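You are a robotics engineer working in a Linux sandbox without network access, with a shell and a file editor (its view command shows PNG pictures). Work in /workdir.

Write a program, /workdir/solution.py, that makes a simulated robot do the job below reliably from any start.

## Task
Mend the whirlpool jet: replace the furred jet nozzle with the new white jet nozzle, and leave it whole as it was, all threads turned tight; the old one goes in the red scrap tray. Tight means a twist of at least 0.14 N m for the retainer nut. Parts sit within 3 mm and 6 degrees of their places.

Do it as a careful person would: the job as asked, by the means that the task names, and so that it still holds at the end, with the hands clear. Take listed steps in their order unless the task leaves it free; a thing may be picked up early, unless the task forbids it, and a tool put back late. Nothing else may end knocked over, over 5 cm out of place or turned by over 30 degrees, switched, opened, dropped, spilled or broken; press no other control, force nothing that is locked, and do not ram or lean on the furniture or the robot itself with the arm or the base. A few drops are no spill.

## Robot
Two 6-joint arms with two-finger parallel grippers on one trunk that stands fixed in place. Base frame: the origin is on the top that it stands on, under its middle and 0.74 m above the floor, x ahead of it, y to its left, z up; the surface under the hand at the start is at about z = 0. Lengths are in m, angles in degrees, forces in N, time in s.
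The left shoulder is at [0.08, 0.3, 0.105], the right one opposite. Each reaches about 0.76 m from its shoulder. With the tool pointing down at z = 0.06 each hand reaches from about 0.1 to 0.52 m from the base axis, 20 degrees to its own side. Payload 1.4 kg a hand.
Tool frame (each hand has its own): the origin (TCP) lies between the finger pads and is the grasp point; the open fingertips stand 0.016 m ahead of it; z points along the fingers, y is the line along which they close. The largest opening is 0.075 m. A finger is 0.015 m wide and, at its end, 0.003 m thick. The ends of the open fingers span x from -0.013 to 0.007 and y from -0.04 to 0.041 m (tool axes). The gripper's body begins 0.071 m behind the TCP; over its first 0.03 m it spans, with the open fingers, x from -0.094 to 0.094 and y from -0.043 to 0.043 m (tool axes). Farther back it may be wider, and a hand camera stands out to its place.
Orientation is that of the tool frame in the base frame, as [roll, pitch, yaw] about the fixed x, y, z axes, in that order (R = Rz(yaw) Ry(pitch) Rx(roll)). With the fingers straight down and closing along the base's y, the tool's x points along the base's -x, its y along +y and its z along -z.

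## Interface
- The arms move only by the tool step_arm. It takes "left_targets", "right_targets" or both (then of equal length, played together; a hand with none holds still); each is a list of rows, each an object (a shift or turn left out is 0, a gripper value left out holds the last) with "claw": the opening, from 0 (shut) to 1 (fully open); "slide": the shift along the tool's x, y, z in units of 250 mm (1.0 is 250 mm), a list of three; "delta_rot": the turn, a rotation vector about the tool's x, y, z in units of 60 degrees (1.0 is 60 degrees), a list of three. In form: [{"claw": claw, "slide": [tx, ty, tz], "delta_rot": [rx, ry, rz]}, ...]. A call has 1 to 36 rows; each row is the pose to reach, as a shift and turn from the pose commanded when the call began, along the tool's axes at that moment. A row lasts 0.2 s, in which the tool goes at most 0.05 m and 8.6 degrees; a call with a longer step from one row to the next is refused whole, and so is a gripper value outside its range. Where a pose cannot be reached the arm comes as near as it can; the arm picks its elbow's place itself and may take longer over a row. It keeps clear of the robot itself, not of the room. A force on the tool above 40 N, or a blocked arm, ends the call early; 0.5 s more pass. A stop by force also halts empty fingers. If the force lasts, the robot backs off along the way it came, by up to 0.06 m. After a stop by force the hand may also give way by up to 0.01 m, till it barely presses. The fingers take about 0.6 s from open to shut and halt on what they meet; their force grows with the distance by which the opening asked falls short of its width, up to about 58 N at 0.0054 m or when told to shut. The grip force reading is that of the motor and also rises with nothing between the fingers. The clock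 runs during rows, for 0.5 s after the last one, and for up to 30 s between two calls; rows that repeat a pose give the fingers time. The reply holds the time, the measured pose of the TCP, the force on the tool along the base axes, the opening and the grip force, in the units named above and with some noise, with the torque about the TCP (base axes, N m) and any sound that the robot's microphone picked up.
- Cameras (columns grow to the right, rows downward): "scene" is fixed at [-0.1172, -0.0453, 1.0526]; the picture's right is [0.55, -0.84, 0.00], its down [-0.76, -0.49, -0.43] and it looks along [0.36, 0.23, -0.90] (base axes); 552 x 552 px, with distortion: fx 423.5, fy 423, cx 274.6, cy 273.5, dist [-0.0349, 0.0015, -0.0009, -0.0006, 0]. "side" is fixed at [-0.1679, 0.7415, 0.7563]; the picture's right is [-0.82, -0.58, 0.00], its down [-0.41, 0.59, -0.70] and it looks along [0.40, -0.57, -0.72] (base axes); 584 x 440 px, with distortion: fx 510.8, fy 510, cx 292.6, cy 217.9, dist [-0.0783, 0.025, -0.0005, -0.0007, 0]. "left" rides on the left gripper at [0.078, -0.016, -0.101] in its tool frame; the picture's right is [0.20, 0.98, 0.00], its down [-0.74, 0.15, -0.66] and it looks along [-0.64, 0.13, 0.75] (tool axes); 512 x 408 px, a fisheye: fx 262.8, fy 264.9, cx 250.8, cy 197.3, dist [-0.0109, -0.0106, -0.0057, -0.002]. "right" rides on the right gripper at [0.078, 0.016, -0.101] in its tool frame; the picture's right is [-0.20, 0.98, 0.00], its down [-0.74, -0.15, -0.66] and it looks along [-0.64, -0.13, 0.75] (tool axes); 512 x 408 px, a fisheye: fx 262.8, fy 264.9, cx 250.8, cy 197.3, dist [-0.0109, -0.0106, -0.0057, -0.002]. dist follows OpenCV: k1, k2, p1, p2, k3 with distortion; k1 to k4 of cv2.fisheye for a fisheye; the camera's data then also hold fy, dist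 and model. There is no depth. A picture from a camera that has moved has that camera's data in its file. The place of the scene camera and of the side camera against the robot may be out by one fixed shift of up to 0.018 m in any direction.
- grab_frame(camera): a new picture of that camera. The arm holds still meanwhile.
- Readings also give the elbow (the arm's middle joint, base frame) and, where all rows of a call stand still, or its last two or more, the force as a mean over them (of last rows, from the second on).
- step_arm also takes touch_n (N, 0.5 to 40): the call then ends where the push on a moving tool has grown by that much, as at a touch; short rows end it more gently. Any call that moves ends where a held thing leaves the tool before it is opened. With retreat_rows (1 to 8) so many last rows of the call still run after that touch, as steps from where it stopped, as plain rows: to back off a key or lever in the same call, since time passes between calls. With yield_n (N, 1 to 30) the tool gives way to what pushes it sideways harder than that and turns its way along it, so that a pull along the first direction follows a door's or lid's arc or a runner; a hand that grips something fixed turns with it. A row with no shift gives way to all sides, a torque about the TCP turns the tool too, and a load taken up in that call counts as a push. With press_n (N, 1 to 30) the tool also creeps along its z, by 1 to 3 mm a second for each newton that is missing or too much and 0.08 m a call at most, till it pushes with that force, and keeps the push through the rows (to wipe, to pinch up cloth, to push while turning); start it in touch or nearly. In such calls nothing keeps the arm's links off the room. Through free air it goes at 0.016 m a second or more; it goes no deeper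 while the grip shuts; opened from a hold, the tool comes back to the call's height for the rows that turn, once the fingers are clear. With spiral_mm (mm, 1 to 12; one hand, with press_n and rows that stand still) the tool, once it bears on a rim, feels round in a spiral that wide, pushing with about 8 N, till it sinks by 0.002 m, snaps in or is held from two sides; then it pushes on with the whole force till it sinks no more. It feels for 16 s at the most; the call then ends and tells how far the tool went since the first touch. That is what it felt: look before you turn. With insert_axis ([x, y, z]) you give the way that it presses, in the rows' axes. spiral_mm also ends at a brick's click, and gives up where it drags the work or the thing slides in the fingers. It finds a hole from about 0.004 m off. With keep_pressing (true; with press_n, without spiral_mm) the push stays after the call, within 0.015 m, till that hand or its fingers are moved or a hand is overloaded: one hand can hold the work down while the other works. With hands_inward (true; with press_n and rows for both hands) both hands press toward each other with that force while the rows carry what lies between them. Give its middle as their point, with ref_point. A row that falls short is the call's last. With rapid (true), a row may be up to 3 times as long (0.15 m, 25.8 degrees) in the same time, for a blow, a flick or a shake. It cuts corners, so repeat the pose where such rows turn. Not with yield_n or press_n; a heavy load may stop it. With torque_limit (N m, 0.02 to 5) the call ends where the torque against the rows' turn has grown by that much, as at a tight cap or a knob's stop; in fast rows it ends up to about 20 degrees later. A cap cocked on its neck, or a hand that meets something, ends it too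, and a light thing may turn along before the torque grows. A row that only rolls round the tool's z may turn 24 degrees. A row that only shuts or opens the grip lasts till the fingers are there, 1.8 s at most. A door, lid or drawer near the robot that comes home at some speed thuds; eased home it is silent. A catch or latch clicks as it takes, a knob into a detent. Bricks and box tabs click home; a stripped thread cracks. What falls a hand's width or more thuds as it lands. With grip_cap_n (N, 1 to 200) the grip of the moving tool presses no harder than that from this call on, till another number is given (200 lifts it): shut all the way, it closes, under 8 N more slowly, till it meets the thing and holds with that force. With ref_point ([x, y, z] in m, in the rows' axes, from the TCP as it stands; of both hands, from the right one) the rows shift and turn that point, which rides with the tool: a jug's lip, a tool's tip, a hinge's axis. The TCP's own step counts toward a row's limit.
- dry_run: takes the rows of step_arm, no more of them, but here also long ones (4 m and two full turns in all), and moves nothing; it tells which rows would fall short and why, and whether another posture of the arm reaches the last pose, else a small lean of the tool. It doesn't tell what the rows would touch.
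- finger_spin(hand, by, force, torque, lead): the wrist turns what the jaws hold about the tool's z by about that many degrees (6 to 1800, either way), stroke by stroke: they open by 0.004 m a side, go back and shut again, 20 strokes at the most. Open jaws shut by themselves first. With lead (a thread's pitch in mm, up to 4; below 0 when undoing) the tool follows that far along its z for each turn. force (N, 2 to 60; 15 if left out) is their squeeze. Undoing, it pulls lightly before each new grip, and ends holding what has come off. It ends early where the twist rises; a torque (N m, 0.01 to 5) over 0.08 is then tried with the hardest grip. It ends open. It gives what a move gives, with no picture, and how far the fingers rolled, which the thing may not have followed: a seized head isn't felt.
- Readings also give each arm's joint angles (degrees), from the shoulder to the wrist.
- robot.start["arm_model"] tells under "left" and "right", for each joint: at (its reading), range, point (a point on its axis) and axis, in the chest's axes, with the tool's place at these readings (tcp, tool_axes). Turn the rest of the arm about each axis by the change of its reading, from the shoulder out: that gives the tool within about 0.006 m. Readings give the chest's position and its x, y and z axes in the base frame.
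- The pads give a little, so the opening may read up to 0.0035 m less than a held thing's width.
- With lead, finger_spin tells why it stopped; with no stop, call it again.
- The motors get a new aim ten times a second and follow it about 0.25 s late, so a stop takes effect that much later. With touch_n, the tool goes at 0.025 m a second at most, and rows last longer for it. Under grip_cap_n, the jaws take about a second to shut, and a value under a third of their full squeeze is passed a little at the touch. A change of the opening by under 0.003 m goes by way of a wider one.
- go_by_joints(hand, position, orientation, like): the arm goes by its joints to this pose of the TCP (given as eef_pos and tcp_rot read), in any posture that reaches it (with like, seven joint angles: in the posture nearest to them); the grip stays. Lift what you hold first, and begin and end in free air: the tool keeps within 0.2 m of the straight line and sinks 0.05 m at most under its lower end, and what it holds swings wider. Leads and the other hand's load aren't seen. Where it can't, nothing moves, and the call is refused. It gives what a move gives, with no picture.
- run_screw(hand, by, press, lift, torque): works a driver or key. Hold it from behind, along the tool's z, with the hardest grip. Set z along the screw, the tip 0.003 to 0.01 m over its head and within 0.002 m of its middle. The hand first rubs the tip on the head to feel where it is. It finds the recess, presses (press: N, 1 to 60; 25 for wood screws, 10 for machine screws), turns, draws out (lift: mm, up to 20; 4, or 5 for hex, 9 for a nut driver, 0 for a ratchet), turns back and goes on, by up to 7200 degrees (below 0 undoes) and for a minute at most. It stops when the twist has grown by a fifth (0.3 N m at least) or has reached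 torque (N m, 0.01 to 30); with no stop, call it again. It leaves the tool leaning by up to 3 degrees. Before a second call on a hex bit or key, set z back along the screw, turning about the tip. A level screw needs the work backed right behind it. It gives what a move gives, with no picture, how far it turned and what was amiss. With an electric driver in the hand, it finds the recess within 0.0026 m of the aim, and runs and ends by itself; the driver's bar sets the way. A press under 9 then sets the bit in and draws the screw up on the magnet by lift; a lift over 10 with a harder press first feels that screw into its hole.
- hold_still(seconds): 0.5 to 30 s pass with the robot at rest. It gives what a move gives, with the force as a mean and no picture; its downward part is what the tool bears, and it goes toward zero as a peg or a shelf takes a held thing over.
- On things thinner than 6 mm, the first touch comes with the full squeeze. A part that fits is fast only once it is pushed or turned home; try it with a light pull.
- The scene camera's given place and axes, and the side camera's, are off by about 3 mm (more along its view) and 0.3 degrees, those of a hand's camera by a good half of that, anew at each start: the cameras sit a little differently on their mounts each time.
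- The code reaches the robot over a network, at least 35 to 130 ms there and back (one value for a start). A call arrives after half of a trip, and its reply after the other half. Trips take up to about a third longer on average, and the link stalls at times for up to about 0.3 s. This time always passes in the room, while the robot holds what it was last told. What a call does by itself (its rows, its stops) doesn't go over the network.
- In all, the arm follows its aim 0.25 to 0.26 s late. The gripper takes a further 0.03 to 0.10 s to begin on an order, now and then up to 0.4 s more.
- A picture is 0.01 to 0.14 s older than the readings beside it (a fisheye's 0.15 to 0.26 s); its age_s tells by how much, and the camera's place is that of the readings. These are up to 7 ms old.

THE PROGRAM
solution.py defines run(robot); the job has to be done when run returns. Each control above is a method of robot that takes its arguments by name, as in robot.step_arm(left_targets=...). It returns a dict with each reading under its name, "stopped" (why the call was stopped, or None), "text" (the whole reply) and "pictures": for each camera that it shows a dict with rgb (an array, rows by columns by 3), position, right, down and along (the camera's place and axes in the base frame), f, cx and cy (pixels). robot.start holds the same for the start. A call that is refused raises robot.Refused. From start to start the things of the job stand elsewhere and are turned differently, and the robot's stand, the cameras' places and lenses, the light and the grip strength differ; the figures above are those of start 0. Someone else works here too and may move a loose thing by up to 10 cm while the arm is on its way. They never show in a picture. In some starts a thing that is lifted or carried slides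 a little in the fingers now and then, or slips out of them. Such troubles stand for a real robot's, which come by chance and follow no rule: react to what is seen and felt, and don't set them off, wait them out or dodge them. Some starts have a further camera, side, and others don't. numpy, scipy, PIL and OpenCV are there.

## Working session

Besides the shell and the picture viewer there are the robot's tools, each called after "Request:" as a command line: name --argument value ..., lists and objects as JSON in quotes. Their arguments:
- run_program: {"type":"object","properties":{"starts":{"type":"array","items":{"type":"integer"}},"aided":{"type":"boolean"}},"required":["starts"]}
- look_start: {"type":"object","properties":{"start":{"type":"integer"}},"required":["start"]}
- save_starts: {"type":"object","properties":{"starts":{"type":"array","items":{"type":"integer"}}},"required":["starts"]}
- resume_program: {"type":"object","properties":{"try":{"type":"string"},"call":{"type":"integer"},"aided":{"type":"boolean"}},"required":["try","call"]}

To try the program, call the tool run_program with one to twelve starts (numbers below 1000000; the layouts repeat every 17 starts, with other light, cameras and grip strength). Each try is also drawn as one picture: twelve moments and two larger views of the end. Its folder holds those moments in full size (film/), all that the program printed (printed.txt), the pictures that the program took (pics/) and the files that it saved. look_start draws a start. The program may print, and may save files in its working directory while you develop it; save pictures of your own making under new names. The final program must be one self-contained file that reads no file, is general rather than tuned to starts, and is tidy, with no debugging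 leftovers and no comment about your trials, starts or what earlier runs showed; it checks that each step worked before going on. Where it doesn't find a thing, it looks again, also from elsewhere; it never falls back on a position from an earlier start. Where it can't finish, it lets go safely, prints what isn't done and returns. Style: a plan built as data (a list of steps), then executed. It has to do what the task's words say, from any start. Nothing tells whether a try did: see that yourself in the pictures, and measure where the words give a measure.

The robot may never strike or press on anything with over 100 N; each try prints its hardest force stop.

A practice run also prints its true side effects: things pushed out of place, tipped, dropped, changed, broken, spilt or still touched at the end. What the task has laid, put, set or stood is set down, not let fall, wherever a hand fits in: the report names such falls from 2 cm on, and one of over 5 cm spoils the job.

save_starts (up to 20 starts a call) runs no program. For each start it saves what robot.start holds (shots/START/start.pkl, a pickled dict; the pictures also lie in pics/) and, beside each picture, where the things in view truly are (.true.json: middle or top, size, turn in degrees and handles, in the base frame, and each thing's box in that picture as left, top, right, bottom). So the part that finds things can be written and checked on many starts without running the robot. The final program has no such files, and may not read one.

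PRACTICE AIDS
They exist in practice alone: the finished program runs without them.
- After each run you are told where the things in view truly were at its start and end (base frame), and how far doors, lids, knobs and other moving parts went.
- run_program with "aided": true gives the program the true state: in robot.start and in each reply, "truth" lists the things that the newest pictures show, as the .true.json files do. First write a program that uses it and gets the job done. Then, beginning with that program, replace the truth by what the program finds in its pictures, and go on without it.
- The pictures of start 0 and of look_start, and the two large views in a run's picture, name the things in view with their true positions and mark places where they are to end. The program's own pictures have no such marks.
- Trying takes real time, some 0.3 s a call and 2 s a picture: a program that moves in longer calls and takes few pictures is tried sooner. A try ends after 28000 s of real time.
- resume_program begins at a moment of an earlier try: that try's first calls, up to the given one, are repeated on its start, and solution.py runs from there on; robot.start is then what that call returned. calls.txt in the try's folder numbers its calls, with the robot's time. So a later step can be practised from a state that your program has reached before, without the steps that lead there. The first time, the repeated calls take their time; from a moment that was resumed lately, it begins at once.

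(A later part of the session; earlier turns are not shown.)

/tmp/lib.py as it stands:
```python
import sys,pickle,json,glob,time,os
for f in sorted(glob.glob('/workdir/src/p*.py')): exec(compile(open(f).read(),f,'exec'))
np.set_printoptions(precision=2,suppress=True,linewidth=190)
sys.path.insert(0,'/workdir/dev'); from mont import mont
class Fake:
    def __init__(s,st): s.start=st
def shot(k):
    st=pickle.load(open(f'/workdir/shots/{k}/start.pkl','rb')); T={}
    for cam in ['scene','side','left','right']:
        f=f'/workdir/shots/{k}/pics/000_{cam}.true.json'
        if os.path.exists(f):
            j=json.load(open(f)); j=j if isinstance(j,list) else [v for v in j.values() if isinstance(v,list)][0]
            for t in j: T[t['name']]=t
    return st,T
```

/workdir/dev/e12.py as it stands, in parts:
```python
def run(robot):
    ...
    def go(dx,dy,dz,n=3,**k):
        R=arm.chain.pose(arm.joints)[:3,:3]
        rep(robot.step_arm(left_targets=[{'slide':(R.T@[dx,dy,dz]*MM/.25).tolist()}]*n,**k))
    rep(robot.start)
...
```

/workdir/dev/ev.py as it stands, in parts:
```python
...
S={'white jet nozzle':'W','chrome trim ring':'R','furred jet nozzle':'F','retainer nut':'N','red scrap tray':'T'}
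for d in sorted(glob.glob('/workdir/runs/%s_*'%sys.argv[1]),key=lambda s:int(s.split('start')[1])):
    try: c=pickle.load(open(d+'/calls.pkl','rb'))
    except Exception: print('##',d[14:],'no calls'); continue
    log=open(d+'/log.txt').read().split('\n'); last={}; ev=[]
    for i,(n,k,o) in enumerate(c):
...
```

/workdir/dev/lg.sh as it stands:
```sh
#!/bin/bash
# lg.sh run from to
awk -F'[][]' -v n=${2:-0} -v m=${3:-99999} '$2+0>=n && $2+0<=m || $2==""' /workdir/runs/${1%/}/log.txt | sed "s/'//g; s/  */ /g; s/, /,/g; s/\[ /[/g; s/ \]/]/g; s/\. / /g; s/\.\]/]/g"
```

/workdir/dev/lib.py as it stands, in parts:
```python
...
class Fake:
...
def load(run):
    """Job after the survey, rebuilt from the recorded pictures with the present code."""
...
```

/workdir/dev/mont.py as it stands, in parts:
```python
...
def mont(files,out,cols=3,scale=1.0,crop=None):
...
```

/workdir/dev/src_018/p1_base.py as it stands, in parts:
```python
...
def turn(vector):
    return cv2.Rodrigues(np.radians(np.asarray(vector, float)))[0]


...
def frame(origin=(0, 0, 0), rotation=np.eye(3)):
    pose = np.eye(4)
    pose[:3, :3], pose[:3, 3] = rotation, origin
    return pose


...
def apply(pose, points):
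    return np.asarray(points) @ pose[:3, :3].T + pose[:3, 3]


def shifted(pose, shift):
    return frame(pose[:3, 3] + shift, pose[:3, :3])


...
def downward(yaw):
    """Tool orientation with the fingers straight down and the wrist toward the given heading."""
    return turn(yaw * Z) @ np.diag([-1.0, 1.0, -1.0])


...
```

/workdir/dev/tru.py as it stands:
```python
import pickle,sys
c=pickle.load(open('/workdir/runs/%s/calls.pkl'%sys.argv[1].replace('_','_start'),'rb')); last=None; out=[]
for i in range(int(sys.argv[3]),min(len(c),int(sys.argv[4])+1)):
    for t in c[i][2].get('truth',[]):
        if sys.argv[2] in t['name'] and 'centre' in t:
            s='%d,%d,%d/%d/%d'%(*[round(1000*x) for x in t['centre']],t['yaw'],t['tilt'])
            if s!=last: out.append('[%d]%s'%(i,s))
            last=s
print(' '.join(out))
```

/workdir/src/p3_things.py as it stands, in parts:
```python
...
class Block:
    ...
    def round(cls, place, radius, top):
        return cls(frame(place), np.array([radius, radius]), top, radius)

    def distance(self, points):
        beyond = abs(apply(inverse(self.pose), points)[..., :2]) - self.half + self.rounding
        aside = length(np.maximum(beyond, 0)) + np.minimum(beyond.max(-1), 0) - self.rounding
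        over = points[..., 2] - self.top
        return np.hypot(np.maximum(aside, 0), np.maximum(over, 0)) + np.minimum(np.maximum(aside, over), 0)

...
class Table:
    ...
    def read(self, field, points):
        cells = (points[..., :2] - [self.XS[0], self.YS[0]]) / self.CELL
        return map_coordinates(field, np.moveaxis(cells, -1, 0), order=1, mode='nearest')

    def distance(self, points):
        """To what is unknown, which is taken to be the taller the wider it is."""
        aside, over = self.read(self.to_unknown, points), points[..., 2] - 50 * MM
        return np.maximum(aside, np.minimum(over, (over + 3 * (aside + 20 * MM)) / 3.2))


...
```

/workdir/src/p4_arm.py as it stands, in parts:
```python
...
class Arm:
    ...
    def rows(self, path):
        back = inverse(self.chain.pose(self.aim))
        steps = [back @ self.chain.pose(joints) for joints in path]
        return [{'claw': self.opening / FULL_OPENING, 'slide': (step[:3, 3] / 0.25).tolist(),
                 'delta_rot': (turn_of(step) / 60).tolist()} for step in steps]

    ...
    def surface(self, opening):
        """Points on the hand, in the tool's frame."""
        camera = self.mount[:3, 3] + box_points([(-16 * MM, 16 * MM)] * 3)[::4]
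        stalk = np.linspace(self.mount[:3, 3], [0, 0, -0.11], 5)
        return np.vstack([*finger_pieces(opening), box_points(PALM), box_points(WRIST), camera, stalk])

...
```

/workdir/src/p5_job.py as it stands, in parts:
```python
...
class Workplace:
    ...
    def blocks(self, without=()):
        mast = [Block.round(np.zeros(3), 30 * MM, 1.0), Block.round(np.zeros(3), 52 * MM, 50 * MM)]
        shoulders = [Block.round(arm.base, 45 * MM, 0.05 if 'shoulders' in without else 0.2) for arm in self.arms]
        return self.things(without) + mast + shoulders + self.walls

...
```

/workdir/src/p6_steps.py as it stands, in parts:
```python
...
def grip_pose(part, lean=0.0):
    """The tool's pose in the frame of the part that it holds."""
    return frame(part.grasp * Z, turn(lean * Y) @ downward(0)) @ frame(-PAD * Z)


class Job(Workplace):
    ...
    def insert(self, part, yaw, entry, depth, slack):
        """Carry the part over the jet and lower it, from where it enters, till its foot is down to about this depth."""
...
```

Request:
resume_program --try "019_start19" --call 258 --aided true

```text
start 19: the program ran to its end; ended at 400 s after 4 calls; force stops 0; side effects: none; picture: runs/020_start19/film.png
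truly, at the start (base frame, m): white jet nozzle middle [0.138, 0.248, 0.018], turned 136.0 degrees; chrome trim ring middle [0.23, 0.287, 0.073], turned -90.0 degrees; furred jet nozzle middle [0.23, 0.287, 0.083], turned -90.0 degrees; jet scrap top [0.191, 0.117, 0.004], turned -157.0 degrees; jet leaflet middle [0.518, 0.253, 0.133], turned -92.0 degrees; drain cover middle [0.36, -0.333, 0.004], turned -90.0 degrees; drain leaflet middle [0.544, -0.243, 0.133], turned -90.0 degrees; green mosaic tile middle [0.388, -0.088, 0.006], turned -88.0 degrees; white mosaic tile middle [0.308, -0.088, 0.006], turned -87.0 degrees; red scrap tray middle [0.191, 0.117, 0.013], turned -157.0 degrees; green mosaic tile middle [0.228, -0.088, 0.006], turned -95.0 degrees; spacer block middle [0.145, -0.203, 0.007], turned 0.0 degrees; blue mosaic tile middle [0.388, -0.003, 0.006], turned -92.0 degrees; blue mosaic tile middle [0.308, -0.003, 0.006], turned -86.0 degrees; spacer block middle [0.145, -0.103, 0.007], turned 0.0 degrees; white mosaic tile middle [0.228, -0.003, 0.006], turned -93.0 degrees
truly, at the end (base frame, m): white jet nozzle middle [0.138, 0.248, 0.018], turned 136.0 degrees; retainer nut middle [0.311, 0.426, 0.011], turned -114.0 degrees; chrome trim ring middle [0.314, 0.148, 0.017], turned -117.0 degrees; furred jet nozzle middle [0.195, 0.119, 0.022], turned -140.0 degrees; jet scrap top [0.191, 0.117, 0.004], turned -157.0 degrees; drain cover middle [0.36, -0.333, 0.004], turned -90.0 degrees; red scrap tray middle [0.191, 0.117, 0.013], turned -157.0 degrees; drain leaflet middle [0.544, -0.243, 0.133], turned -90.0 degrees; green mosaic tile middle [0.388, -0.088, 0.006], turned -88.0 degrees; hair basket middle [0.15, -0.003, 0.023], turned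 -90.0 degrees; white mosaic tile middle [0.308, -0.088, 0.006], turned -87.0 degrees; white mosaic tile middle [0.228, -0.003, 0.006], turned -93.0 degrees; green mosaic tile middle [0.228, -0.088, 0.006], turned -95.0 degrees; spacer block middle [0.145, -0.203, 0.007], turned 0.0 degrees; blue mosaic tile middle [0.308, -0.003, 0.006], turned -86.0 degrees; blue mosaic tile middle [0.388, -0.003, 0.006], turned -92.0 degrees
```

```bash
cd /workdir && ls runs/020_start19/pics runs/020_start19/film | head -40; python3 - <<'E'
import cv2,glob,sys
sys.path.insert(0,'/workdir/dev'); from mont import mont
fs=sorted(glob.glob('/workdir/runs/020_start19/pics/*.png'))[-4:]; print(fs)
mont([cv2.imread(f) for f in fs],'/workdir/v/a.png',2,1.3)
E
```

```text
runs/020_start19/film:
00_0s.png
01_18s.png
02_46s.png
03_64s.png
04_84s.png
05_138s.png
06_165s.png
07_208s.png
08_247s.png
09_296s.png
10_366s.png
11_400s.png

runs/020_start19/pics:
295_scene.json
295_scene.png
296_side.json
296_side.png
297_left.json
297_left.png
298_right.json
298_right.png
['/workdir/runs/020_start19/pics/295_scene.png', '/workdir/runs/020_start19/pics/296_side.png', '/workdir/runs/020_start19/pics/297_left.png', '/workdir/runs/020_start19/pics/298_right.png']
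```

View /workdir/v/a.png

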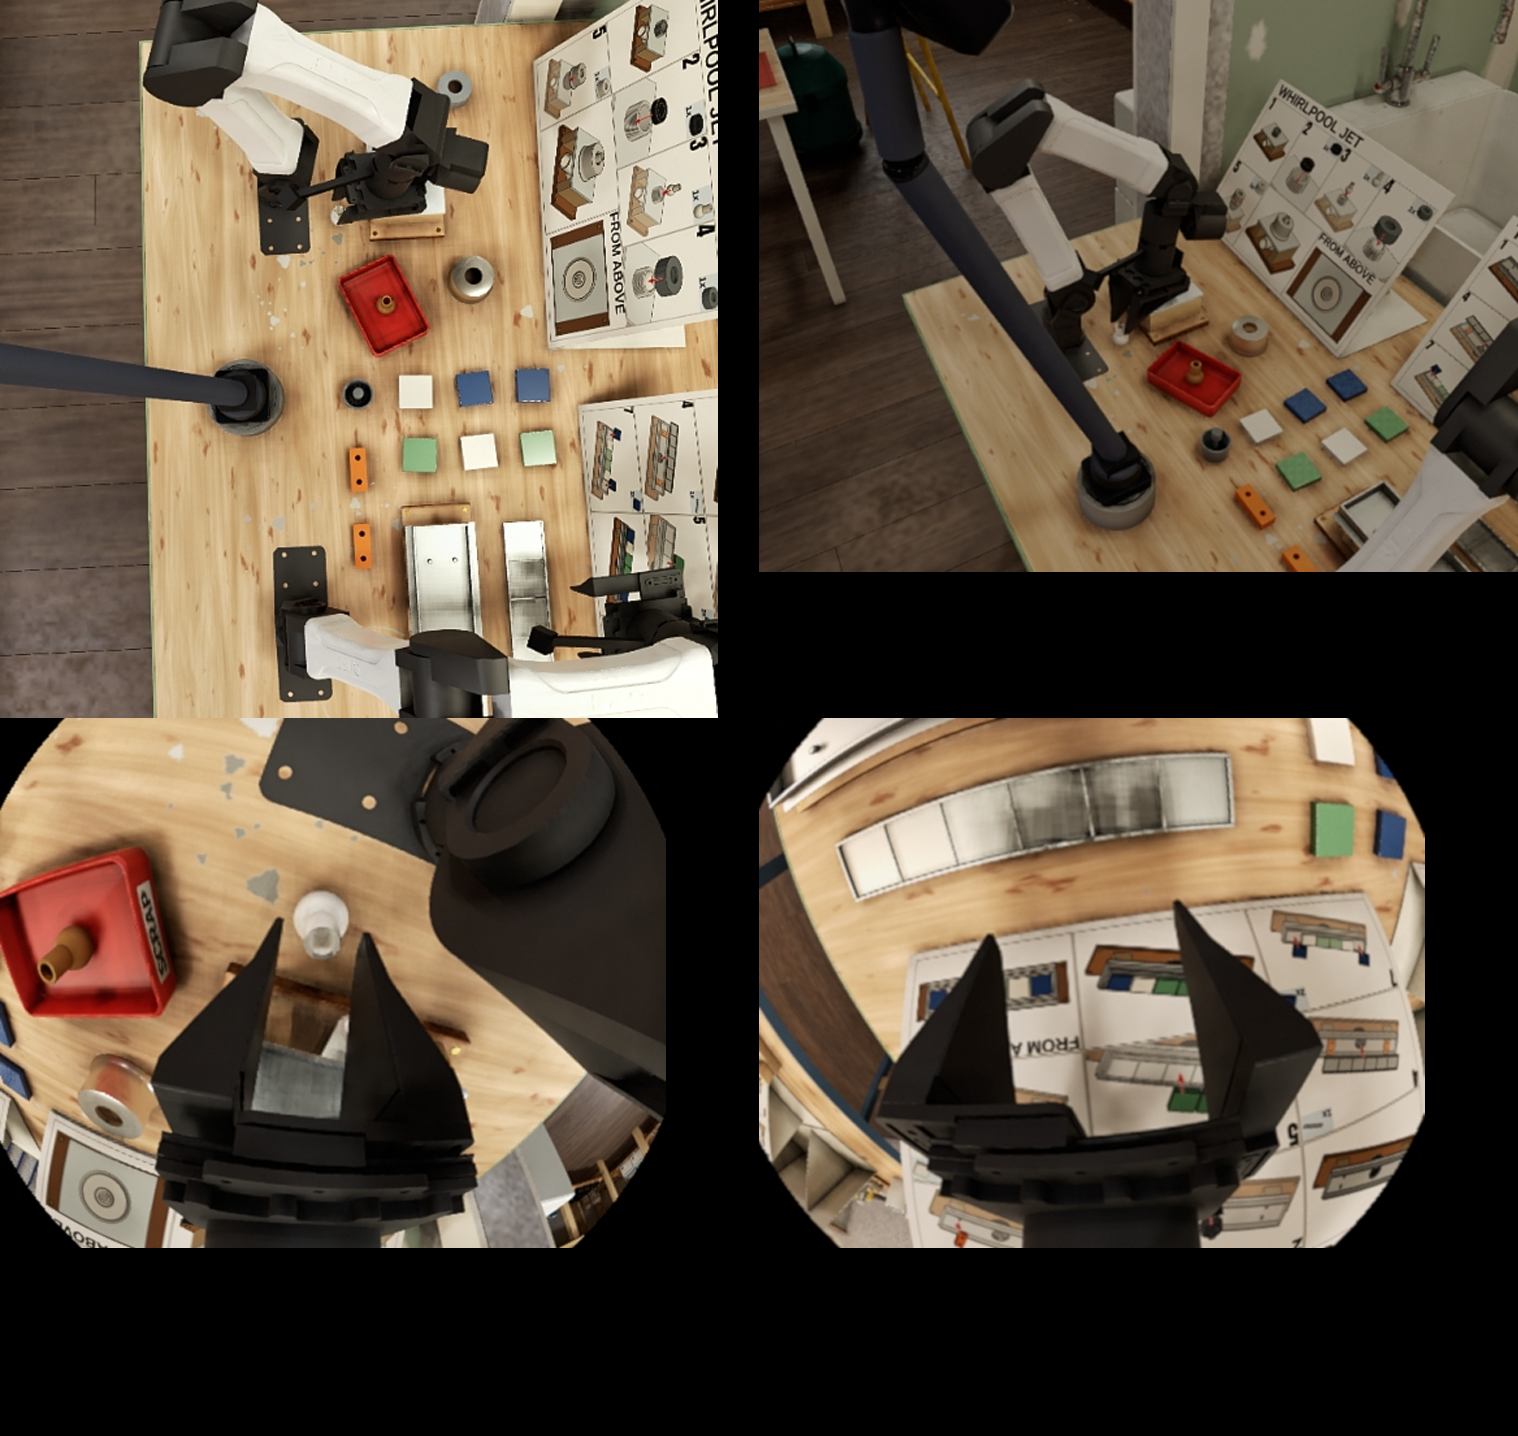

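```bash
cd /workdir && cat > dev/t3.py <<'E'
exec(open('/workdir/dev/lib.py').read())
c=pickle.load(open('/workdir/runs/019_start19/calls.pkl','rb'))
for i in (254,257,258,259,331,405):
    o=c[i][2]; print(i,o['left_eef_pos'],o['left_tcp_rot'],o['left_force'],o.get('left_mean force'),o['left_torque'])
print([t for t in c[258][2]['truth'] if 'seat' in t['name'] or 'jet' in t['name']])
print(c[0][2]['text'][:3000] if 'text' in c[0][2] else '')
job=Job(Fake(c[0][2])); a=job.arm
job.jet=frame([0.2305,0.287,0.056]); job.fitted=[]
tool=frame([0.1408,0.2475,0.0484],turn(10*Z)@turn(-11.9*Y)@downward(0)) 
for tool in (frame([0.1395,0.2465,-0.0026],turn(10*Z))@grip_pose(WHITE,l) for l in (-12,12,0)):
  print(tool[:3,3],tool[:3,2])
  for dz in (0,0.011):
    P=apply(shifted(tool,dz*Z),a.surface(0.032))
    for b in job.blocks():
        d=b.distance(P)
        if d.min()<0.02: print('  ',dz,b.half,b.top,'%.1f'%(d.min()*1000),a.surface(0.032)[d.argmin()]*1000,P[d.argmin()]*1000)
E
python3 dev/t3.py | cut -c1-900
```

```text
254 [0.1438, 0.2455, 0.0578] [-179.3, -9.4, -173.9] [0.1, -0.2, 2.3] [0.25, -0.26, 2.48] [-0.03, 0.02, 0.0]
257 [0.1403, 0.2462, 0.0584] [-179.3, -9.6, -174.0] [2.0, -1.9, 2.8] [2.44, -1.78, 1.86] [-0.03, 0.0, 0.1]
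258 [0.1401, 0.2455, 0.0463] [-178.9, -9.7, -174.4] [0.3, -1.3, 16.9] [-0.1, -1.29, 16.01] [0.47, -0.98, -0.11]
259 [0.1403, 0.2456, 0.0465] [-178.9, -9.7, -174.4] [-0.5, -1.3, 11.3] None [0.51, -0.91, -0.04]
331 [0.1413, 0.2454, 0.0467] [-179.5, -9.6, 177.9] [0.7, -1.6, 18.1] [0.48, -1.6, 18.71] [0.72, -1.19, -0.15]
405 [0.1426, 0.2464, 0.047] [-179.4, -9.8, 177.7] [2.1, -1.6, 18.9] [1.98, -2.0, 18.75] [0.71, -1.11, -0.2]
[{'name': 'white jet nozzle', 'centre': [0.138, 0.248, 0.018], 'size': [0.026, 0.026, 0.036], 'yaw': 136.0, 'tilt': 0, 'foot_top_z': [0.0, 0.036]}, {'name': 'furred jet nozzle', 'centre': [0.195, 0.119, 0.022], 'size': [0.026, 0.026, 0.036], 'yaw': -140.0, 'tilt': 0, 'foot_top_z': [0.004, 0.04]}, {'name': 'jet scrap', 'top': [0.191, 0.117, 0.004], 'size': [0.079, 0.114], 'yaw': -157.0}]
t: 0.0
left_eef_pos: [0.3974, 0.2946, 0.1086]
left_tcp_rot: [-179.4, 0.3, -179.7]
left_force: [-0.1, -0.5, 0.0]
left_torque: [-0.01, -0.01, 0.02]
left_grip_width: 0.0748
left_finger_force: 0.0
left_joint angles: [0.5, 24.1, 0.0, 79.0, 76.6, 89.4, 0.8]
left_elbow: [0.1881, 0.3012, 0.3425]
right_eef_pos: [0.3982, -0.295, 0.1245]
right_tcp_rot: [179.4, -0.6, 179.7]
right_force: [-0.2, 0.4, 0.1]
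right_torque: [0.01, -0.01, -0.02]
right_grip_width: 0.0751
right_finger_force: 0.0
right_joint angles: [0.5, 25.3, 0.0, 73.7, 81.5, 89.4, 0.8]
right_elbow: [0.1949, -0.2988, 0.346]
chest position: [0.0, -0.0002, 0.1051]
chest axes: [[1.0, 0.0, 0.0], [0.0, 1.0, 0.0], [0.0, 0.0, 1.0]]
[0.14 0.25 0.04] [ 0.2   0.04 -0.98]
   0 [0.05 0.06] 0.056 15.8 [-28.75 -26.38 -16.  ] [166.45 224.47  58.81]
   0 [0.04 0.04] 0.2 -3.7 [  11.   45. -100.] [ 98.57 284.98 132.71]
   0.011 [0.05 0.06] 0.056 19.5 [-23.  -22.5  -8. ] [161.88 227.6   60.79]
   0.011 [0.04 0.04] 0.2 -3.7 [  11.   45. -100.] [ 98.57 284.98 143.71]
[0.14 0.25 0.04] [-0.2  -0.04 -0.98]
   0 [0.05 0.06] 0.056 -2.0 [-34.5 -16.  -24. ] [182.47 237.83  53.48]
   0 [0.02 0.02] 0.075 2.3 [-73.   16.  -56.5] [220.66 277.06  77.27]
   0.011 [0.05 0.06] 0.056 5.5 [-28.75 -16.   -16.  ] [175.3  236.57  57.85]
   0.011 [0.02 0.02] 0.075 10.3 [-64.  16. -51.] [210.86 275.33  84.76]
[0.14 0.25 0.04] [ 0.  0. -1.]
   0 [0.05 0.06] 0.056 6.9 [-34.5 -16.  -24. ] [176.25 236.73  61.4 ]
   0 [0.02 0.02] 0.075 19.5 [-64.  16. -51.] [199.75 273.37  88.4 ]
   0 [0.04 0.04] 0.2 16.8 [  11.   45. -100.] [120.85 288.91 137.4 ]
   0.011 [0.05 0.06] 0.056 12.9 [-28.75 -26.38 -16.  ] [172.39 225.52  64.4 ]
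   0.011 [0.04 0.04] 0.2 16.8 [  11.   45. -100.] [120.85 288.91 148.4 ]
```

```bash
cd /workdir && cat > dev/t4.py <<'E'
exec(open('/workdir/dev/lib.py').read())
c=pickle.load(open('/workdir/runs/019_start19/calls.pkl','rb'))
for i in list(range(205,216))+list(range(218,253)):
    n,k,o=c[i]
    if n=='dry_run':
        rows=k['left_targets']; t=re.sub(r'row ((\d+, )+)(\d+)',lambda m:'row %s..%s'%(m[1].split(',')[0],m[3]),o['text'])
        print(i,len(rows),np.array(rows[9 if len(rows)>9 else -1]['delta_rot'])*60,t[:230].replace('left hand would fall short','').replace('\n',' '))
E
python3 dev/t4.py
```

```text
205 22 [ -0.97   1.34 -68.76] : row 19..22 (row 19: the arm would meet the robot's body; short by 0.005 m and 0.0 degrees; no clear posture reaches the last pose from here; it does with the tool turned by [-2.0, 15.0, 0.0] degrees abo
206 22 [ -1.19   1.33 -78.76] : row 8..22 (row 8: the arm would meet the robot's body; short by 0.007 m and 0.0 degrees; no clear posture reaches the last pose from here; it does with the tool turned by [-4.0, 14.0, 0.0] degrees about
207 22 [ 0.98  0.06 61.2 ] : row 9..22 (row 9: the arm would meet the robot's body; short by 0.009 m and 0.0 degrees; no clear posture reaches the last pose from here; it does with the tool turned by [-6.0, 29.0, -1.0] degrees abou
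208 22 [ 1.02 -0.09 71.2 ] : row 9..22 (row 9: the arm would meet the robot's body; short by 0.011 m and 0.0 degrees; no clear posture reaches the last pose from here; it does with the tool turned by [-1.0, 30.0, -1.0] degrees abou
209 22 [-3.44 11.42 51.3 ] : row 11..22 (row 11: the arm would meet the robot's body; short by 0.003 m and 0.0 degrees; no clear posture reaches the last pose from here; it does with the tool turned by [12.0, 27.0, 6.0] degrees abo
210 22 [ -1.41   1.3  -88.76] : row 6..22 (row 6: the arm would meet the robot's body; short by 0.004 m and 0.0 degrees; no clear posture reaches the last pose from here; it does with the tool turned by [-13.0, 27.0, -1.0] degrees abo
211 22 [-4.41 10.92 61.25] : row 9..22 (row 9: the arm would meet the robot's body; short by 0.004 m and 0.0 degrees; no clear posture reaches the last pose from here)
212 22 [ -0.75   1.33 -58.77] every row is in reach
213 22 [ -1.03  -1.29 -58.79] every row is in reach
214 10 [ -1.07  -1.65 -58.8 ] every row is in reach
218 22 [-1.88  1.28 -8.4 ] : row 15..22 (row 15: the arm would meet the robot's body; short by 0.006 m and 0.0 degrees; no clear posture reaches the last pose from here; it does with the tool turned by [-2.0, 15.0, 0.0] degrees abo
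219 22 [ -2.09   1.12 -18.4 ] : row 4..22 (row 4: the arm would meet the robot's body; short by 0.009 m and 4.0 degrees; no clear posture reaches the last pose from here; it does with the tool turned by [-4.0, 14.0, 0.0] degrees about
220 22 [  1.41   1.47 121.55] : row 2..22 (row 2: the arm would meet the robot's body; short by 0.008 m and 23.0 degrees; no clear posture reaches the last pose from here)
221 22 [  1.66   1.34 131.54] : row 2..22 (row 2: the arm would meet the robot's body; short by 0.01 m and 29.0 degrees; no clear posture reaches the last pose from here)
222 22 [ -9.54  10.13 111.45] : row 2..22 (row 2: the arm would meet the robot's body; short by 0.005 m and 14.0 degrees; no clear posture reaches the last pose from here)
223 22 [-10.3    9.21 121.41] : row 2..22 (row 2: the arm would meet the robot's body; short by 0.007 m and 19.0 degrees; no clear posture reaches the last pose from here)
224 22 [ -2.28   0.94 -28.4 ] : row 3..22 (row 3: the arm would meet the robot's body; short by 0.012 m and 8.0 degrees; no clear posture reaches the last pose from here; it does with the tool turned by [-13.0, 27.0, -1.0] degrees abo
225 22 [-1.66  1.42  1.59] : row 22 (row 22: the arm would meet the robot's body; short by 0.004 m and 0.0 degrees; no clear posture reaches the last pose from here; it does with the tool turned by [1.0, 15.0, 0.0] degrees about th
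226 22 [-22.16  17.04 120.35] : row 2..22 (row 2: the arm would meet the robot's body; short by 0.006 m and 16.0 degrees; no clear posture reaches the last pose from here)
227 22 [  1.15   1.59 111.55] : row 2..22 (row 2: the arm would meet the robot's body; short by 0.007 m and 18.0 degrees; no clear posture reaches the last pose from here)
228 22 [  0.89   1.68 101.55] : row 2..22 (row 2: the arm would meet the robot's body; short by 0.006 m and 13.0 degrees; no clear posture reaches the last pose from here)
229 22 [ 0.63  1.75 91.56] : row 2..22 (row 2: the arm would meet the robot's body; short by 0.004 m and 8.0 degrees; no clear posture reaches the last pose from here)
230 22 [ 14.31  -5.14 130.78] : row 2..22 (row 2: the arm would meet the robot's body; short by 0.013 m and 34.0 degrees; no clear posture reaches the last pose from here)
231 22 [-11.07   8.16 131.36] : row 2..22 (row 2: the arm would meet the robot's body; short by 0.009 m and 26.0 degrees; no clear posture reaches the last pose from here)
232 22 [ -8.78  10.93 101.49] : row 2..22 (row 2: the arm would meet the robot's body; short by 0.003 m and 8.0 degrees; no clear posture reaches the last pose from here)
233 22 [-18.57  20.22 100.66] : row 3..22 (row 3: the arm would meet the robot's body; short by 0.012 m and 29.0 degrees; no clear posture reaches the last pose from here)
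234 22 [-20.36  18.74 110.51] : row 2..22 (row 2: the arm would meet the robot's body; short by 0.004 m and 9.0 degrees; no clear posture reaches the last pose from here)
235 22 [  1.89   1.19 141.54] : row 2..22 (row 2: the arm would meet the robot's body; short by 0.012 m and 35.0 degrees; no clear posture reaches the last pose from here)
236 22 [ 12.99  -5.98 120.83] : row 2..22 (row 2: the arm would meet the robot's body; short by 0.011 m and 28.0 degrees; no clear posture reaches the last pose from here)
237 22 [ -2.46   0.74 -38.39] : row 2..22 (row 2: the arm would meet the robot's body; short by 0.008 m and 7.0 degrees; no clear posture reaches the last pose from here)
238 22 [-8.02 11.61 91.51] : row 3..22 (row 3: the arm would meet the robot's body; short by 0.012 m and 24.0 degrees; no clear posture reaches the last pose from here)
239 22 [-23.95  15.12 130.16] : row 2..22 (row 2: the arm would meet the robot's body; short by 0.008 m and 23.0 degrees; no clear posture reaches the last pose from here)
240 22 [ -2.61   0.52 -48.39] : row 2..22 (row 2: the arm would meet the robot's body; short by 0.011 m and 12.0 degrees; no clear posture reaches the last pose from here)
241 22 [ -7.73 -10.18 -48.03] : row 2..22 (row 2: the arm would meet the robot's body; short by 0.012 m and 14.0 degrees; no clear posture reaches the last pose from here)
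242 22 [ -2.   -10.58   1.55] : row 9..22 (row 9: the arm would meet the robot's body; short by 0.006 m and 0.0 degrees; no clear posture reaches the last pose from here; it does with the tool turned by [1.0, 15.0, 0.0] degrees about 
243 22 [ -2.74   0.29 -58.38] : row 1..22 (row 1: the arm would meet the robot's body; short by 0.002 m and 3.0 degrees; no clear posture reaches the last pose from here)
244 22 [ -2.84   0.04 -68.38] : row 1..22 (row 1: the arm would meet the robot's body; short by 0.004 m and 6.0 degrees; no clear posture reaches the last pose from here)
245 22 [ -6.61 -10.37 -38.12] : row 2..22 (row 2: the arm would meet the robot's body; short by 0.009 m and 9.0 degrees; no clear posture reaches the last pose from here)
246 22 [ 11.68  -6.73 110.88] : row 2..22 (row 2: the arm would meet the robot's body; short by 0.01 m and 23.0 degrees; no clear posture reaches the last pose from here)
247 22 [-11.84   6.96 141.3 ] : row 2..22 (row 2: the arm would meet the robot's body; short by 0.01 m and 31.0 degrees; no clear posture reaches the last pose from here)
248 22 [-16.76  21.51  90.79] : row 7..22 (row 7: the arm would meet the robot's body; short by 0.009 m and 0.0 degrees; no clear posture reaches the last pose from here)
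249 22 [ 15.64  -4.21 140.72] : row 2..22 (row 2: the arm would meet the robot's body; short by 0.015 m and 38.0 degrees; no clear posture reaches the last pose from here)
250 22 [ -8.82  -9.93 -57.95] : row 1..22 (row 1: the arm would meet the robot's body; short by 0.003 m and 4.0 degrees; no clear posture reaches the last pose from here)
251 22 [-0.41 13.22 -8.4 ] every row is in reach
252 10 [ 3.1   2.86 -7.97] every row is in reach
```

```bash
cd /workdir && cat > dev/ins.py <<'E'
# ins.py RUN [part]: per insertion, my estimate and the truth just before lowering and where it stopped
import pickle,glob,sys,re,numpy as np
want=sys.argv[2] if len(sys.argv)>2 else ''
for d in sorted(glob.glob('/workdir/runs/%s_*'%sys.argv[1]),key=lambda s:int(s.split('start')[1])):
    try: c=pickle.load(open(d+'/calls.pkl','rb'))
    except Exception: continue
    tr=lambda i,n:next((t for t in c[i][2].get('truth',[]) if t['name']==n),None)
    jet=next(np.array(tr(i,'chrome trim ring')['centre']) for i in range(len(c)) if tr(i,'chrome trim ring'))
    step=None
    for l in open(d+'/log.txt'):
        if '=====' in l: step={'seat':'white jet nozzle','scre':'retainer nut','snap':'chrome trim ring'}.get(l.split('===== ')[1][:4])
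        if ' held <' in l: est=l.split('held ')[1].strip(); i0=int(l[1:l.index(']')])
        if ' lower ' in l and step and want in step:
            i=int(l[1:l.index(']')]); a,b=tr(i0,step),tr(i,step)
            f=lambda t:'%s/%d'%(np.round((np.array(t['centre'])-jet*[1,1,0])*1000).astype(int),t['tilt']) if t else None
            print(d[-2:],step[:6],i,'est',re.sub(r' +',' ',est),'true',f(a),'->',f(b),'%.0f'%(1000*float(l.split('->')[1])))
E
python3 dev/ins.py 019 trim; python3 dev/ins.py 018 trim | grep -v '^14'; python3 dev/ins.py 019 nut; python3 dev/ins.py 019 white
```

```text
22 chrome 412 est <[ 0.1 0.1 30.6] z[0.5 0. ] y-5> true [  0   1 104]/1 -> [ 0  1 74]/1 -3
25 chrome 341 est <[ 0.7 0.6 32.2] z[-0.4 -0.1] y-5> true [  1   1 104]/1 -> [  2   1 101]/1 26
25 chrome 354 est <[ 0.1 -0.2 30.4] z[ 0.4 -0.3] y-4> true [  0   1 103]/1 -> [  2   0 102]/1 26
25 chrome 385 est <[-0.1 -0.2 30.8] z[0. 0.7] y-4> true [  0   0 103]/1 -> [ 0  0 73]/0 -2
26 chrome 543 est <[ 1.1 -0.2 31.4] z[-0.2 0.1] y-32> true [  1   0 104]/1 -> [  1   0 102]/1 26
26 chrome 556 est <[ 0.7 -0.3 30.8] z[ 0.5 -0.3] y-32> true [  1   0 104]/1 -> [  2   0 102]/2 26
26 chrome 575 est <[ 0.8 -0.7 31.9] z[-0. -0.2] y-32> true [  1   0 105]/1 -> [ 0  0 73]/0 -3
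29 chrome 339 est <[ 0. 0.2 31. ] z[0. 0.2] y-40> true [  0   1 104]/1 -> [  1   0 101]/1 24
29 chrome 353 est <[-0.6 -0. 31.2] z[0.2 0.4] y-39> true [  0   1 105]/1 -> [  3   0 102]/0 24
29 chrome 373 est <[ 0.2 -0.1 31.5] z[0. 0.4] y-39> true [  1   1 105]/1 -> [ -1   2 101]/2 24
29 chrome 387 est <[ 0.3 0.3 31.1] z[-0. 0.6] y-39> true [  1   1 104]/1 -> [  2   1 101]/0 24
29 chrome 401 est <[ 1. 0.3 32. ] z[-0.3 0.4] y-39> true [  1   1 105]/2 -> [  0   1 101]/1 25
29 chrome 417 est <[ 0.4 0.1 31.5] z[0. 0.4] y-39> true [  1   1 105]/2 -> [  2   1 101]/0 24
29 chrome 431 est <[ 1.9 0.5 59.7] z[ 1. -0.8] y-39> true [  2   2 133]/1 -> [  23 -149   18]/1 -0
29 chrome 469 est <[ 0.3 0.5 30.9] z[-0.1 0.2] y-40> true [  1   1 104]/1 -> [  2   0 101]/0 25
29 chrome 483 est <[ 0.3 0.6 33.7] z[-0.7 0.7] y-40> true [  1   1 106]/1 -> [  0   1 102]/1 26
29 chrome 497 est <[ 1.1 -0.2 32.5] z[0. 0.1] y-39> true [  1   1 106]/1 -> [  1   1 102]/1 25
29 chrome 516 est <[ 0.3 0.4 32.7] z[0. 0.1] y-39> true [  1   1 106]/1 -> [ 0  0 73]/0 -3
30 chrome 324 est <[-1. 0.1 30.2] z[ 0.5 -0.2] y-5> true [ -1   1 103]/1 -> [ 0  0 73]/0 -3
31 chrome 361 est <[-0.4 0.1 30.4] z[ 0.5 -0.2] y-36> true [  0   1 104]/1 -> [ 0  1 74]/1 -3
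33 chrome 304 est <[ 1.2 -3.7 45.8] z[-0.4 0.1] y-37> true [  2  -3 118]/1 -> [ 27 155  18]/1 -0
33 chrome 348 est <[ 0.2 -0.4 31.8] z[ 0.4 -0.2] y-36> true [  1   0 105]/0 -> [ 0  0 73]/0 -3
35 chrome 291 est <[ 1.1 0.3 30.6] z[-0.1 -0.3] y-35> true [  1   1 102]/1 -> [  1   1 102]/2 27
35 chrome 310 est <[-0.4 -0. 31.7] z[-0.3 0.3] y-35> true [  0   0 103]/1 -> [ 0  0 73]/0 -2
38 chrome 335 est <[-0.4 -0.9 31.9] z[0.3 0.3] y-37> true [ -1  -1 105]/1 -> [ 0  0 74]/1 -2
t3 chrome 343 est <[-1. -0.2 30.5] z[ 0.4 -0.5] y-35> true [ -1   0 103]/1 -> [ 0  0 73]/0 -3
t3 chrome 376 est <[-0.2 -0.1 27.9] z[ 0.7 -0.6] y-35> true [  0   0 100]/0 -> [-1  0 74]/2 -2
t6 chrome 347 est <[ 0.8 -0.5 32.1] z[ 0.1 -0.1] y10> true [  1  -1 106]/1 -> [ 0  0 73]/0 -4
t6 chrome 381 est <[ 0.4 -0.3 31. ] z[ 0.2 -0.1] y10> true [  1  -1 105]/0 -> [ 0  0 73]/0 -4
t6 chrome 414 est <[-0.4 0.1 31.5] z[0.1 0.1] y10> true [  0   0 105]/0 -> [ 0  0 74]/1 -3
t7 chrome 349 est <[-1.3 1.1 32.4] z[0.1 0.2] y-38> true [ -1   2 106]/1 -> [ -1   1 101]/1 24
t7 chrome 365 est <[-0.4 0.1 32.6] z[0.1 0.1] y-37> true [  0   1 106]/1 -> [ 0  1 74]/1 -2
15 chrome 357 est <[ 0.1 -1.3 30.4] z[ 0. -0.1] y-35> true [  0  -1 103]/1 -> [  0  -1 102]/1 26
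15 chrome 379 est <[-0.6 -0.3 31. ] z[-0.2 0.1] y-35> true [ -1   0 104]/1 -> [ 0  0 73]/0 -3
15 chrome 416 est <[ 0.1 -0.5 32.7] z[-0.1 0.2] y-35> true [  0   0 106]/1 -> [ 0  0 74]/1 -3
22 retain 302 est <[-1.1 -2.9 30.2] z[-0.3 -0.1] y89> true [-1 -3 95]/0 -> [-1 -3 94]/0 15
22 retain 318 est <[-0.3 -0.7 30.5] z[ 0. -0.3] y89> true [ 0 -2 96]/0 -> [ 0  0 80]/0 0
25 retain 260 est <[-0. -0.5 28.3] z[0.4 0.1] y90> true [ 0 -1 94]/1 -> [ 0  0 80]/0 1
26 retain 240 est <[ 0.8 -0.5 29.9] z[-0.3 0. ] y63> true [ 1 -2 96]/1 -> [ 1 -2 87]/1 6
26 retain 268 est <[-0.4 -0.6 29.9] z[0.2 0.6] y63> true [-1 -2 97]/1 -> [ 0  0 80]/0 -1
26 retain 400 est <[-0.4 -0.6 30.6] z[-0.3 0.1] y63> true [-1 -2 97]/1 -> [ 0  0 80]/0 -0
29 retain 261 est <[ 0. 0.6 29.7] z[0.4 0.1] y56> true [ 0 -1 96]/1 -> [ 0  0 80]/0 -1
30 retain 235 est <[-0.4 0.2 29.9] z[ 0.2 -0.1] y90> true [-1  0 95]/1 -> [ 0  0 80]/0 1
31 retain 236 est <[-2.7 0.8 28.4] z[ 0.3 -0.3] y58> true [-3  0 95]/1 -> [-2 -1 94]/1 13
31 retain 257 est <[ 0.4 0.8 31. ] z[0.4 0.2] y58> true [ 0  0 97]/1 -> [ 2 -1 87]/2 7
31 retain 279 est <[ 0.2 -0.2 30.4] z[0.2 0.3] y58> true [ 0 -1 97]/1 -> [ 0  0 80]/0 -0
33 retain 213 est <[ 0.6 0.6 29.7] z[0.1 0. ] y59> true [ 1  0 96]/1 -> [ 0  0 80]/0 -1
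35 retain 216 est <[ 0.1 0.8 29.3] z[ 0. -0.1] y60> true [ 0  0 95]/0 -> [ 0  0 80]/0 -0
38 retain 240 est <[ 0.2 -0.6 31.5] z[-0.1 -0.1] y58> true [ 0 -1 97]/1 -> [ 0  0 80]/0 0
22 white  256 est <[ 1.3 0. 21.6] z[-0. 0.3] y-6> true [ 0  0 97]/1 -> [-1  1 83]/1 -1
25 white  223 est <[ 0.9 0.1 21.8] z[-0. -0.] y-4> true [-1  0 98]/3 -> [-1  0 83]/4 -2
26 white  204 est <[-1.5 0.5 25.9] z[-1.8 1.5] y-32> true [ 0  1 97]/2 -> [ 1  0 83]/1 3
29 white  212 est <[-0.6 0.9 20.4] z[-0. 0.1] y-39> true [-2  3 96]/10 -> [-1  2 84]/10 -1
30 white  185 est <[-0.2 1. 22.2] z[ 0.1 -0. ] y-4> true [-2  1 99]/3 -> [-1  1 83]/4 -3
31 white  192 est <[-0.1 1.1 20.9] z[ 0. -0.1] y-37> true [-1  2 97]/2 -> [ 0  1 83]/2 -2
33 white  169 est <[-0.6 0.8 21.7] z[-0.1 -0.2] y-36> true [-2  3 98]/4 -> [-1  1 84]/4 -3
35 white  181 est <[-1.2 0.1 22.9] z[-0. 0.2] y-35> true [ -4   2 101]/4 -> [-1  1 84]/5 -3
38 white  186 est <[ 0.6 -0.3 22.4] z[-0.3 0.1] y-37> true [-1  1 99]/2 -> [ 0  0 83]/2 -2
```

```bash
cd /workdir && python3 dev/tru.py 019_38 "white jet" 150 190; dev/lg.sh 019_start38 158 178 | grep -v 'look S\| jet <' | cut -c1-160; echo; python3 dev/tru.py 019_29 "furred" 140 185;  python3 dev/tru.py 019_29 "white jet" 180 215; dev/lg.sh 019_start29 146 166 | grep -v 'look S\| jet <' | cut -c1-200
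```

```text
[150]386,8,18/63/0 [165]387,8,20/63/0 [166]387,9,49/63/4 [168]396,1,114/61/24 [169]275,142,112/68/1 [171]283,136,106/68/2 [173]281,137,101/68/1 [175]281,137,97/68/1 [177]282,136,107/68/2 [179]278,139,104/68/2 [181]279,138,99/68/2 [183]280,138,94/68/1 [184]279,138,89/68/1 [185]279,138,84/68/1 [186]280,137,83/68/2 [188]281,137,83/68/0
[158] fit_part (white nozzle) -> (<[387.2 6.5 -0.7] z[-0.1 -0] y-0>,0.703)
[159] mv t374 n5 <[391.3 2 62.3] z[1.5 -1.1] y137> lag [-0.4 1.2 -1.7 2.7 -0.1 0.1] F [-8.8 7.7 -2.8] Tz -0.01 w 32.0 
[160] mv t376 n5 <[389.3 4.3 62.5] z[0.9 -0.4] y137> lag [-0.4 0.9 -1.1 1.6 -0.2 0.1] F [-11.5 10.4 -3.8] Tz 0.00 w 32.0 
[161] mv t378 n8 <[384 9.2 27.3] z[-0.9 1.4] y137> lag [-0.4 -1.9 -0.7 0.6 -0.2 0.1] F [7.8 -7.3 0.2] Tz 0.01 w 32.0 
[162] mv t380 n5 <[389.3 5.2 45.9] z[0.6 -0.3] y137> lag [-0.6 -1.3 0.8 -0.3 -0.9 0.2] F [-2.2 1.1 -3.5] Tz 0.04 w 32.0 
[163] mv t382 n5 <[385.7 8 34.4] z[-0.3 0.8] y137> lag [-0.4 -0.5 0.2 0.2 -0.3 0.1] F [6.3 -5.7 1.6] Tz -0.01 w 32.0 
[164] mv t384 n5 <[389 5.5 39.7] z[0.4 -0.1] y137> lag [-0.6 -1.5 -0.4 0.8 -1 0.2] F [-2 1.6 -3.8] Tz 0.01 w 32.0 
[165] mv t387 n5 <[390.4 4 43.6] z[0.8 -0.6] y137> lag [-0.6 -1.4 0.5 0.4 -0.9 0.2] F [-2.4 2 -1.6] Tz 0.04 w 13.9 
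[166] mv t389 n8 <[389.8 4.4 73.2] z[3.5 -3] y137> lag [-0.4 -1.3 1 0.3 -0.2 0.1] F [10 -9.2 3.1] Tz 0.00 w 13.9 
[168] mv t392 n7 <[392.9 1.9 138] z[18.2 -16.2] y137> lag [-0.4 -0.4 0.3 1.7 -0.3 0.1] F [5.5 -5.5 3.5] Tz 0.06 w 13.9 
[169] mv t396 n11 <[280.2 138.5 133.6] z[-0.5 0.3] y143> lag [-0.8 -1.8 1.4 -0.9 -1 -0.1] F [5.1 -5.1 3] Tz 0.04 w 13.9 
[170] fit_part (white nozzle) -> (<[276.3 141.7 92.5] z[1.6 -0.9] y-37>,0.713)
[170] in_hand <[5.2 0.4 41.6] z[-1.2 0.2] y179>
[171] mv t399 n7 <[287.1 132.2 127.6] z[1.9 -1.3] y142> lag [-0.6 -1.8 1.5 0.5 -0.5 0.1] F [5.5 -4.5 2.7] Tz 0.03 w 13.9 
[172] fit_part (white nozzle) -> (<[285.1 134.6 85.9] z[-1 0.9] y-37>,0.713)
[172] in_hand <[5.2 0.4 41.5] z[-1 0.2] y179>
[173] mv t401 n6 <[285.6 133.3 122.7] z[1.7 -1.1] y142> lag [-0.3 -1.6 1.3 0.4 -0.3 0.1] F [6.1 -4.3 2.8] Tz 0.01 w 13.9 
[174] fit_part (white nozzle) -> (<[283.4 135.4 80.9] z[-0.8 0.8] y-37>,0.77)
[174] in_hand <[5.2 0.4 41.4] z[-1 0.2] y179>
[175] mv t404 n6 <[284.8 133.1 118.2] z[1.6 -1] y142> lag [-0.1 -0.6 1.2 0.5 -0.3 0.2] F [3.6 -1.2 3] Tz -0.01 w 13.9 
[176] fit_part (white nozzle) -> (<[282.4 135.5 76.9] z[-0.7 0.8] y-37>,0.794)
[176] in_hand <[5.2 0.4 41.3] z[-0.9 0.3] y179>
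[177] mv t407 n8 <[285.6 132 128.4] z[1.9 -1.1] y142> lag [-0.1 -0.5 -0.7 1.3 -0.4 0.1] F [-1.8 3.2 -3.7] Tz 0.00 w 13.9 
[178] fit_part (white nozzle) -> (<[284.5 133.9 84.4] z[0 0] y-37>,0.759)
[178] in_hand <[4.2 0.8 44.2] z[-2.3 0.2] y179>

[140]229,187,83/-90/0 [142]230,188,83/-91/1 [143]230,188,103/-91/1 [146]230,189,111/-89/1 [147]235,324,109/-81/1 [148]233,322,97/-79/1 [155]235,332,95/-23/9 [156]241,340,58/-25/10 [158]245,343,45/-25/21 [159]245,342,44/-26/21 [160]241,340,109/-26/20 [163]240,338,111/-34/1 [164]240,338,102/-34/1 [169]238,337,103/-34/2 [170]242,338,59/-34/2 [172]241,338,33/-34/2 [173]240,338,28/-34/1 [174]240,338,23/-34/1 [175]241,338,22/-34/1 [177]242,338,22/-34/0
[180]194,-6,18/42/0 [197]197,-6,18/42/1 [198]198,-5,44/42/1 [200]199,-3,110/42/2 [201]231,185,110/74/2 [202]231,185,109/74/2 [203]229,189,103/73/8 [205]228,190,100/73/9 [206]228,190,99/73/9 [207]228,190,96/73/10 [209]228,190,90/73/9 [210]229,189,85/73/10 [211]229,189,84/73/10 [214]231,187,83/74/0
[146] mv t330 n5 <[230.4 189.8 131.9] z[-1 -0.2] y140> lag [0.4 0.6 -1.1 1 -0.2 0.1] F [-2.4 1.1 -4] Tz -0.01 w 13.7 
[147] mv t332 n10 <[237.1 326.4 130.4] z[-0.3 -0.9] y148> lag [0.5 -0.3 0.5 1.2 1.1 0.8] F [4.5 -0.6 3.1] Tz -0.08 w 13.7 
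[148] mv t334 n5 <[235.4 324.8 118.3] z[0 -0.9] y150> lag [0.9 0.2 0.2 0.6 1.3 -0.2] F [4.6 -0.2 3] Tz -0.08 w 13.7 
[149] fit_part (furred nozzle) -> (<[232.5 325 81.9] z[-0.3 1.3] y-30>,0.539)
[149] fit_part (furred nozzle) -> (<[233.3 324.5 82.7] z[-6.8 5] y-30>,0.532)
[149] fit_part (furred nozzle) -> (<[233.9 325.1 76.4] z[8.1 -3.6] y-30>,0.697)
[149] fit_part (furred nozzle) -> (<[238.6 322.5 75.7] z[-18.3 11.5] y-30>,0.484)
[149] fit_part (furred nozzle) -> (<[233.2 325.7 75.4] z[16.8 -8.6] y-30>,0.571)
[149] fit_part (furred nozzle) -> (<[252.6 314.4 82.8] z[-24.7 15.1] y-29>,0)
[149] fit_part (furred nozzle) -> (<[230.6 326.8 78.6] z[25.7 -13.9] y-30>,0.605)
[149] in_hand <[2 0.6 41.8] z[-9.3 0] y180>
[150] tray True <[242.2 342.2 18.2] z[0 0] y78>
[151] DRY left hand would fall short: row 10,11,12,13,14,15,16,17,18,19,20,21,22 (row 10
[152] DRY left hand would fall short: row 10,11,12,13,14,15,16,17,18,19,20,21,22 (row 10
[155] mv t341 n12 <[235.4 335.5 115.5] z[8.1 2.8] y-154> lag [0.6 0.3 -0 0.3 1.5 -1.5] F [4.2 -0.5 3.4] Tz 0.02 w 13.7 
[156] mv t343 n6 <[241.3 341.6 77.9] z[8.8 4.1] y-157> lag [0.7 0.9 1.2 1 0.3 0.3] F [0.4 -0.1 2.7] Tz -0.05 w 13.7 
[157] fit_part (furred nozzle) -> (<[250.1 347.4 29.6] z[-2 -1.3] y24>,0.564)
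[157] fit_part (furred nozzle) -> (<[245.5 343.9 39.7] z[-9.1 -4.2] y23>,0.576)
[157] fit_part (furred nozzle) -> (<[247.8 345.8 31.1] z[8.1 3.2] y24>,0.531)
[157] fit_part (furred nozzle) -> (<[251.5 347.4 33.2] z[-21.1 -9.3] y23>,0.491)
[157] fit_part (furred nozzle) -> (<[243.4 343.4 36.5] z[17.1 7.1] y24>,0.609)
[157] fit_part (furred nozzle) -> (<[253.8 348.3 31.1] z[-24.7 -11] y23>,0.359)
[157] fit_part (furred nozzle) -> (<[240.2 341.1 34.4] z[26.2 11.1] y24>,0.139)
[157] in_hand <[4.6 0.4 41.4] z[-27.5 0] y180>
[157] in_tray () -> True
[158] mv t346 n9 <[242 342.8 65.7] z[18.8 8.8] y-155> lag [5.4 -13.7 10 -2.1 3.7 3.2] F [2.8 3.5 3.6] Tz -0.10 w 13.7 ["left hand out of reach,approached as far as the arm can: row 5 (row 5: the arm w
[158] put the furred nozzle in the scrap tray: the arm cannot reach there
[159] mv t347 n2 <[241.9 342.1 65] z[18.8 8.9] y-155> lag [-0 0.6 -0.2 0.9 -0.4 -0.2] F [2.1 1.9 3.2] Tz -0.09 w 13.7 
[160] mv t350 n10 <[239.4 340.1 129.1] z[17.7 8.7] y-156> lag [-0.4 1.1 -2.1 1.2 -0.5 -0.3] F [-3 1.6 -5.1] Tz -0.10 w 13.7 
[160] ===== put the furred nozzle in the scrap tray
[163] mv t353 n8 <[242.8 340.7 131] z[0.1 0] y-166> lag [-0.3 1.3 -0.6 0.8 -0.7 -0.8] F [-4.1 -2.1 -4.6] Tz 0.04 w 13.7 
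[164] mv t356 n5 <[242.9 341 121.8] z[0.3 0.2] y-166> lag [-0.5 0.7 1.2 0.3 -0.3 -0.4] F [2.2 0.1 2.6] Tz -0.04 w 13.7 
[165] fit_part (furred nozzle) -> (<[239.1 340.5 79.2] z[27 6.8] y15>,0.582)
[165] fit_part (furred nozzle) -> (<[242.2 341.7 75] z[16.5 4.1] y14>,0.533)
[165] fit_part (furred nozzle) -> (<[239.5 340.8 75] z[34.1 8.7] y15>,0.314)
[165] fit_part (furred nozzle) -> (<[243.2 342.2 75] z[9.1 2.2] y14>,0.468)
[165] fit_part (furred nozzle) -> (<[235.1 339.7 77.6] z[42.8 10.9] y15>,0.64)
[165] fit_part (furred nozzle) -> (<[242.8 341.5 78.8] z[1.5 0.3] y14>,0.676)
[165] fit_part (furred nozzle) -> (<[233.5 340.1 81.6] z[47.3 12.1] y15>,0)
[165] in_hand <[0.1 0.4 43.3] z[-1.8 0.1] y180>
[166] tray True <[242.3 341.7 18.2] z[0 0] y78>
```

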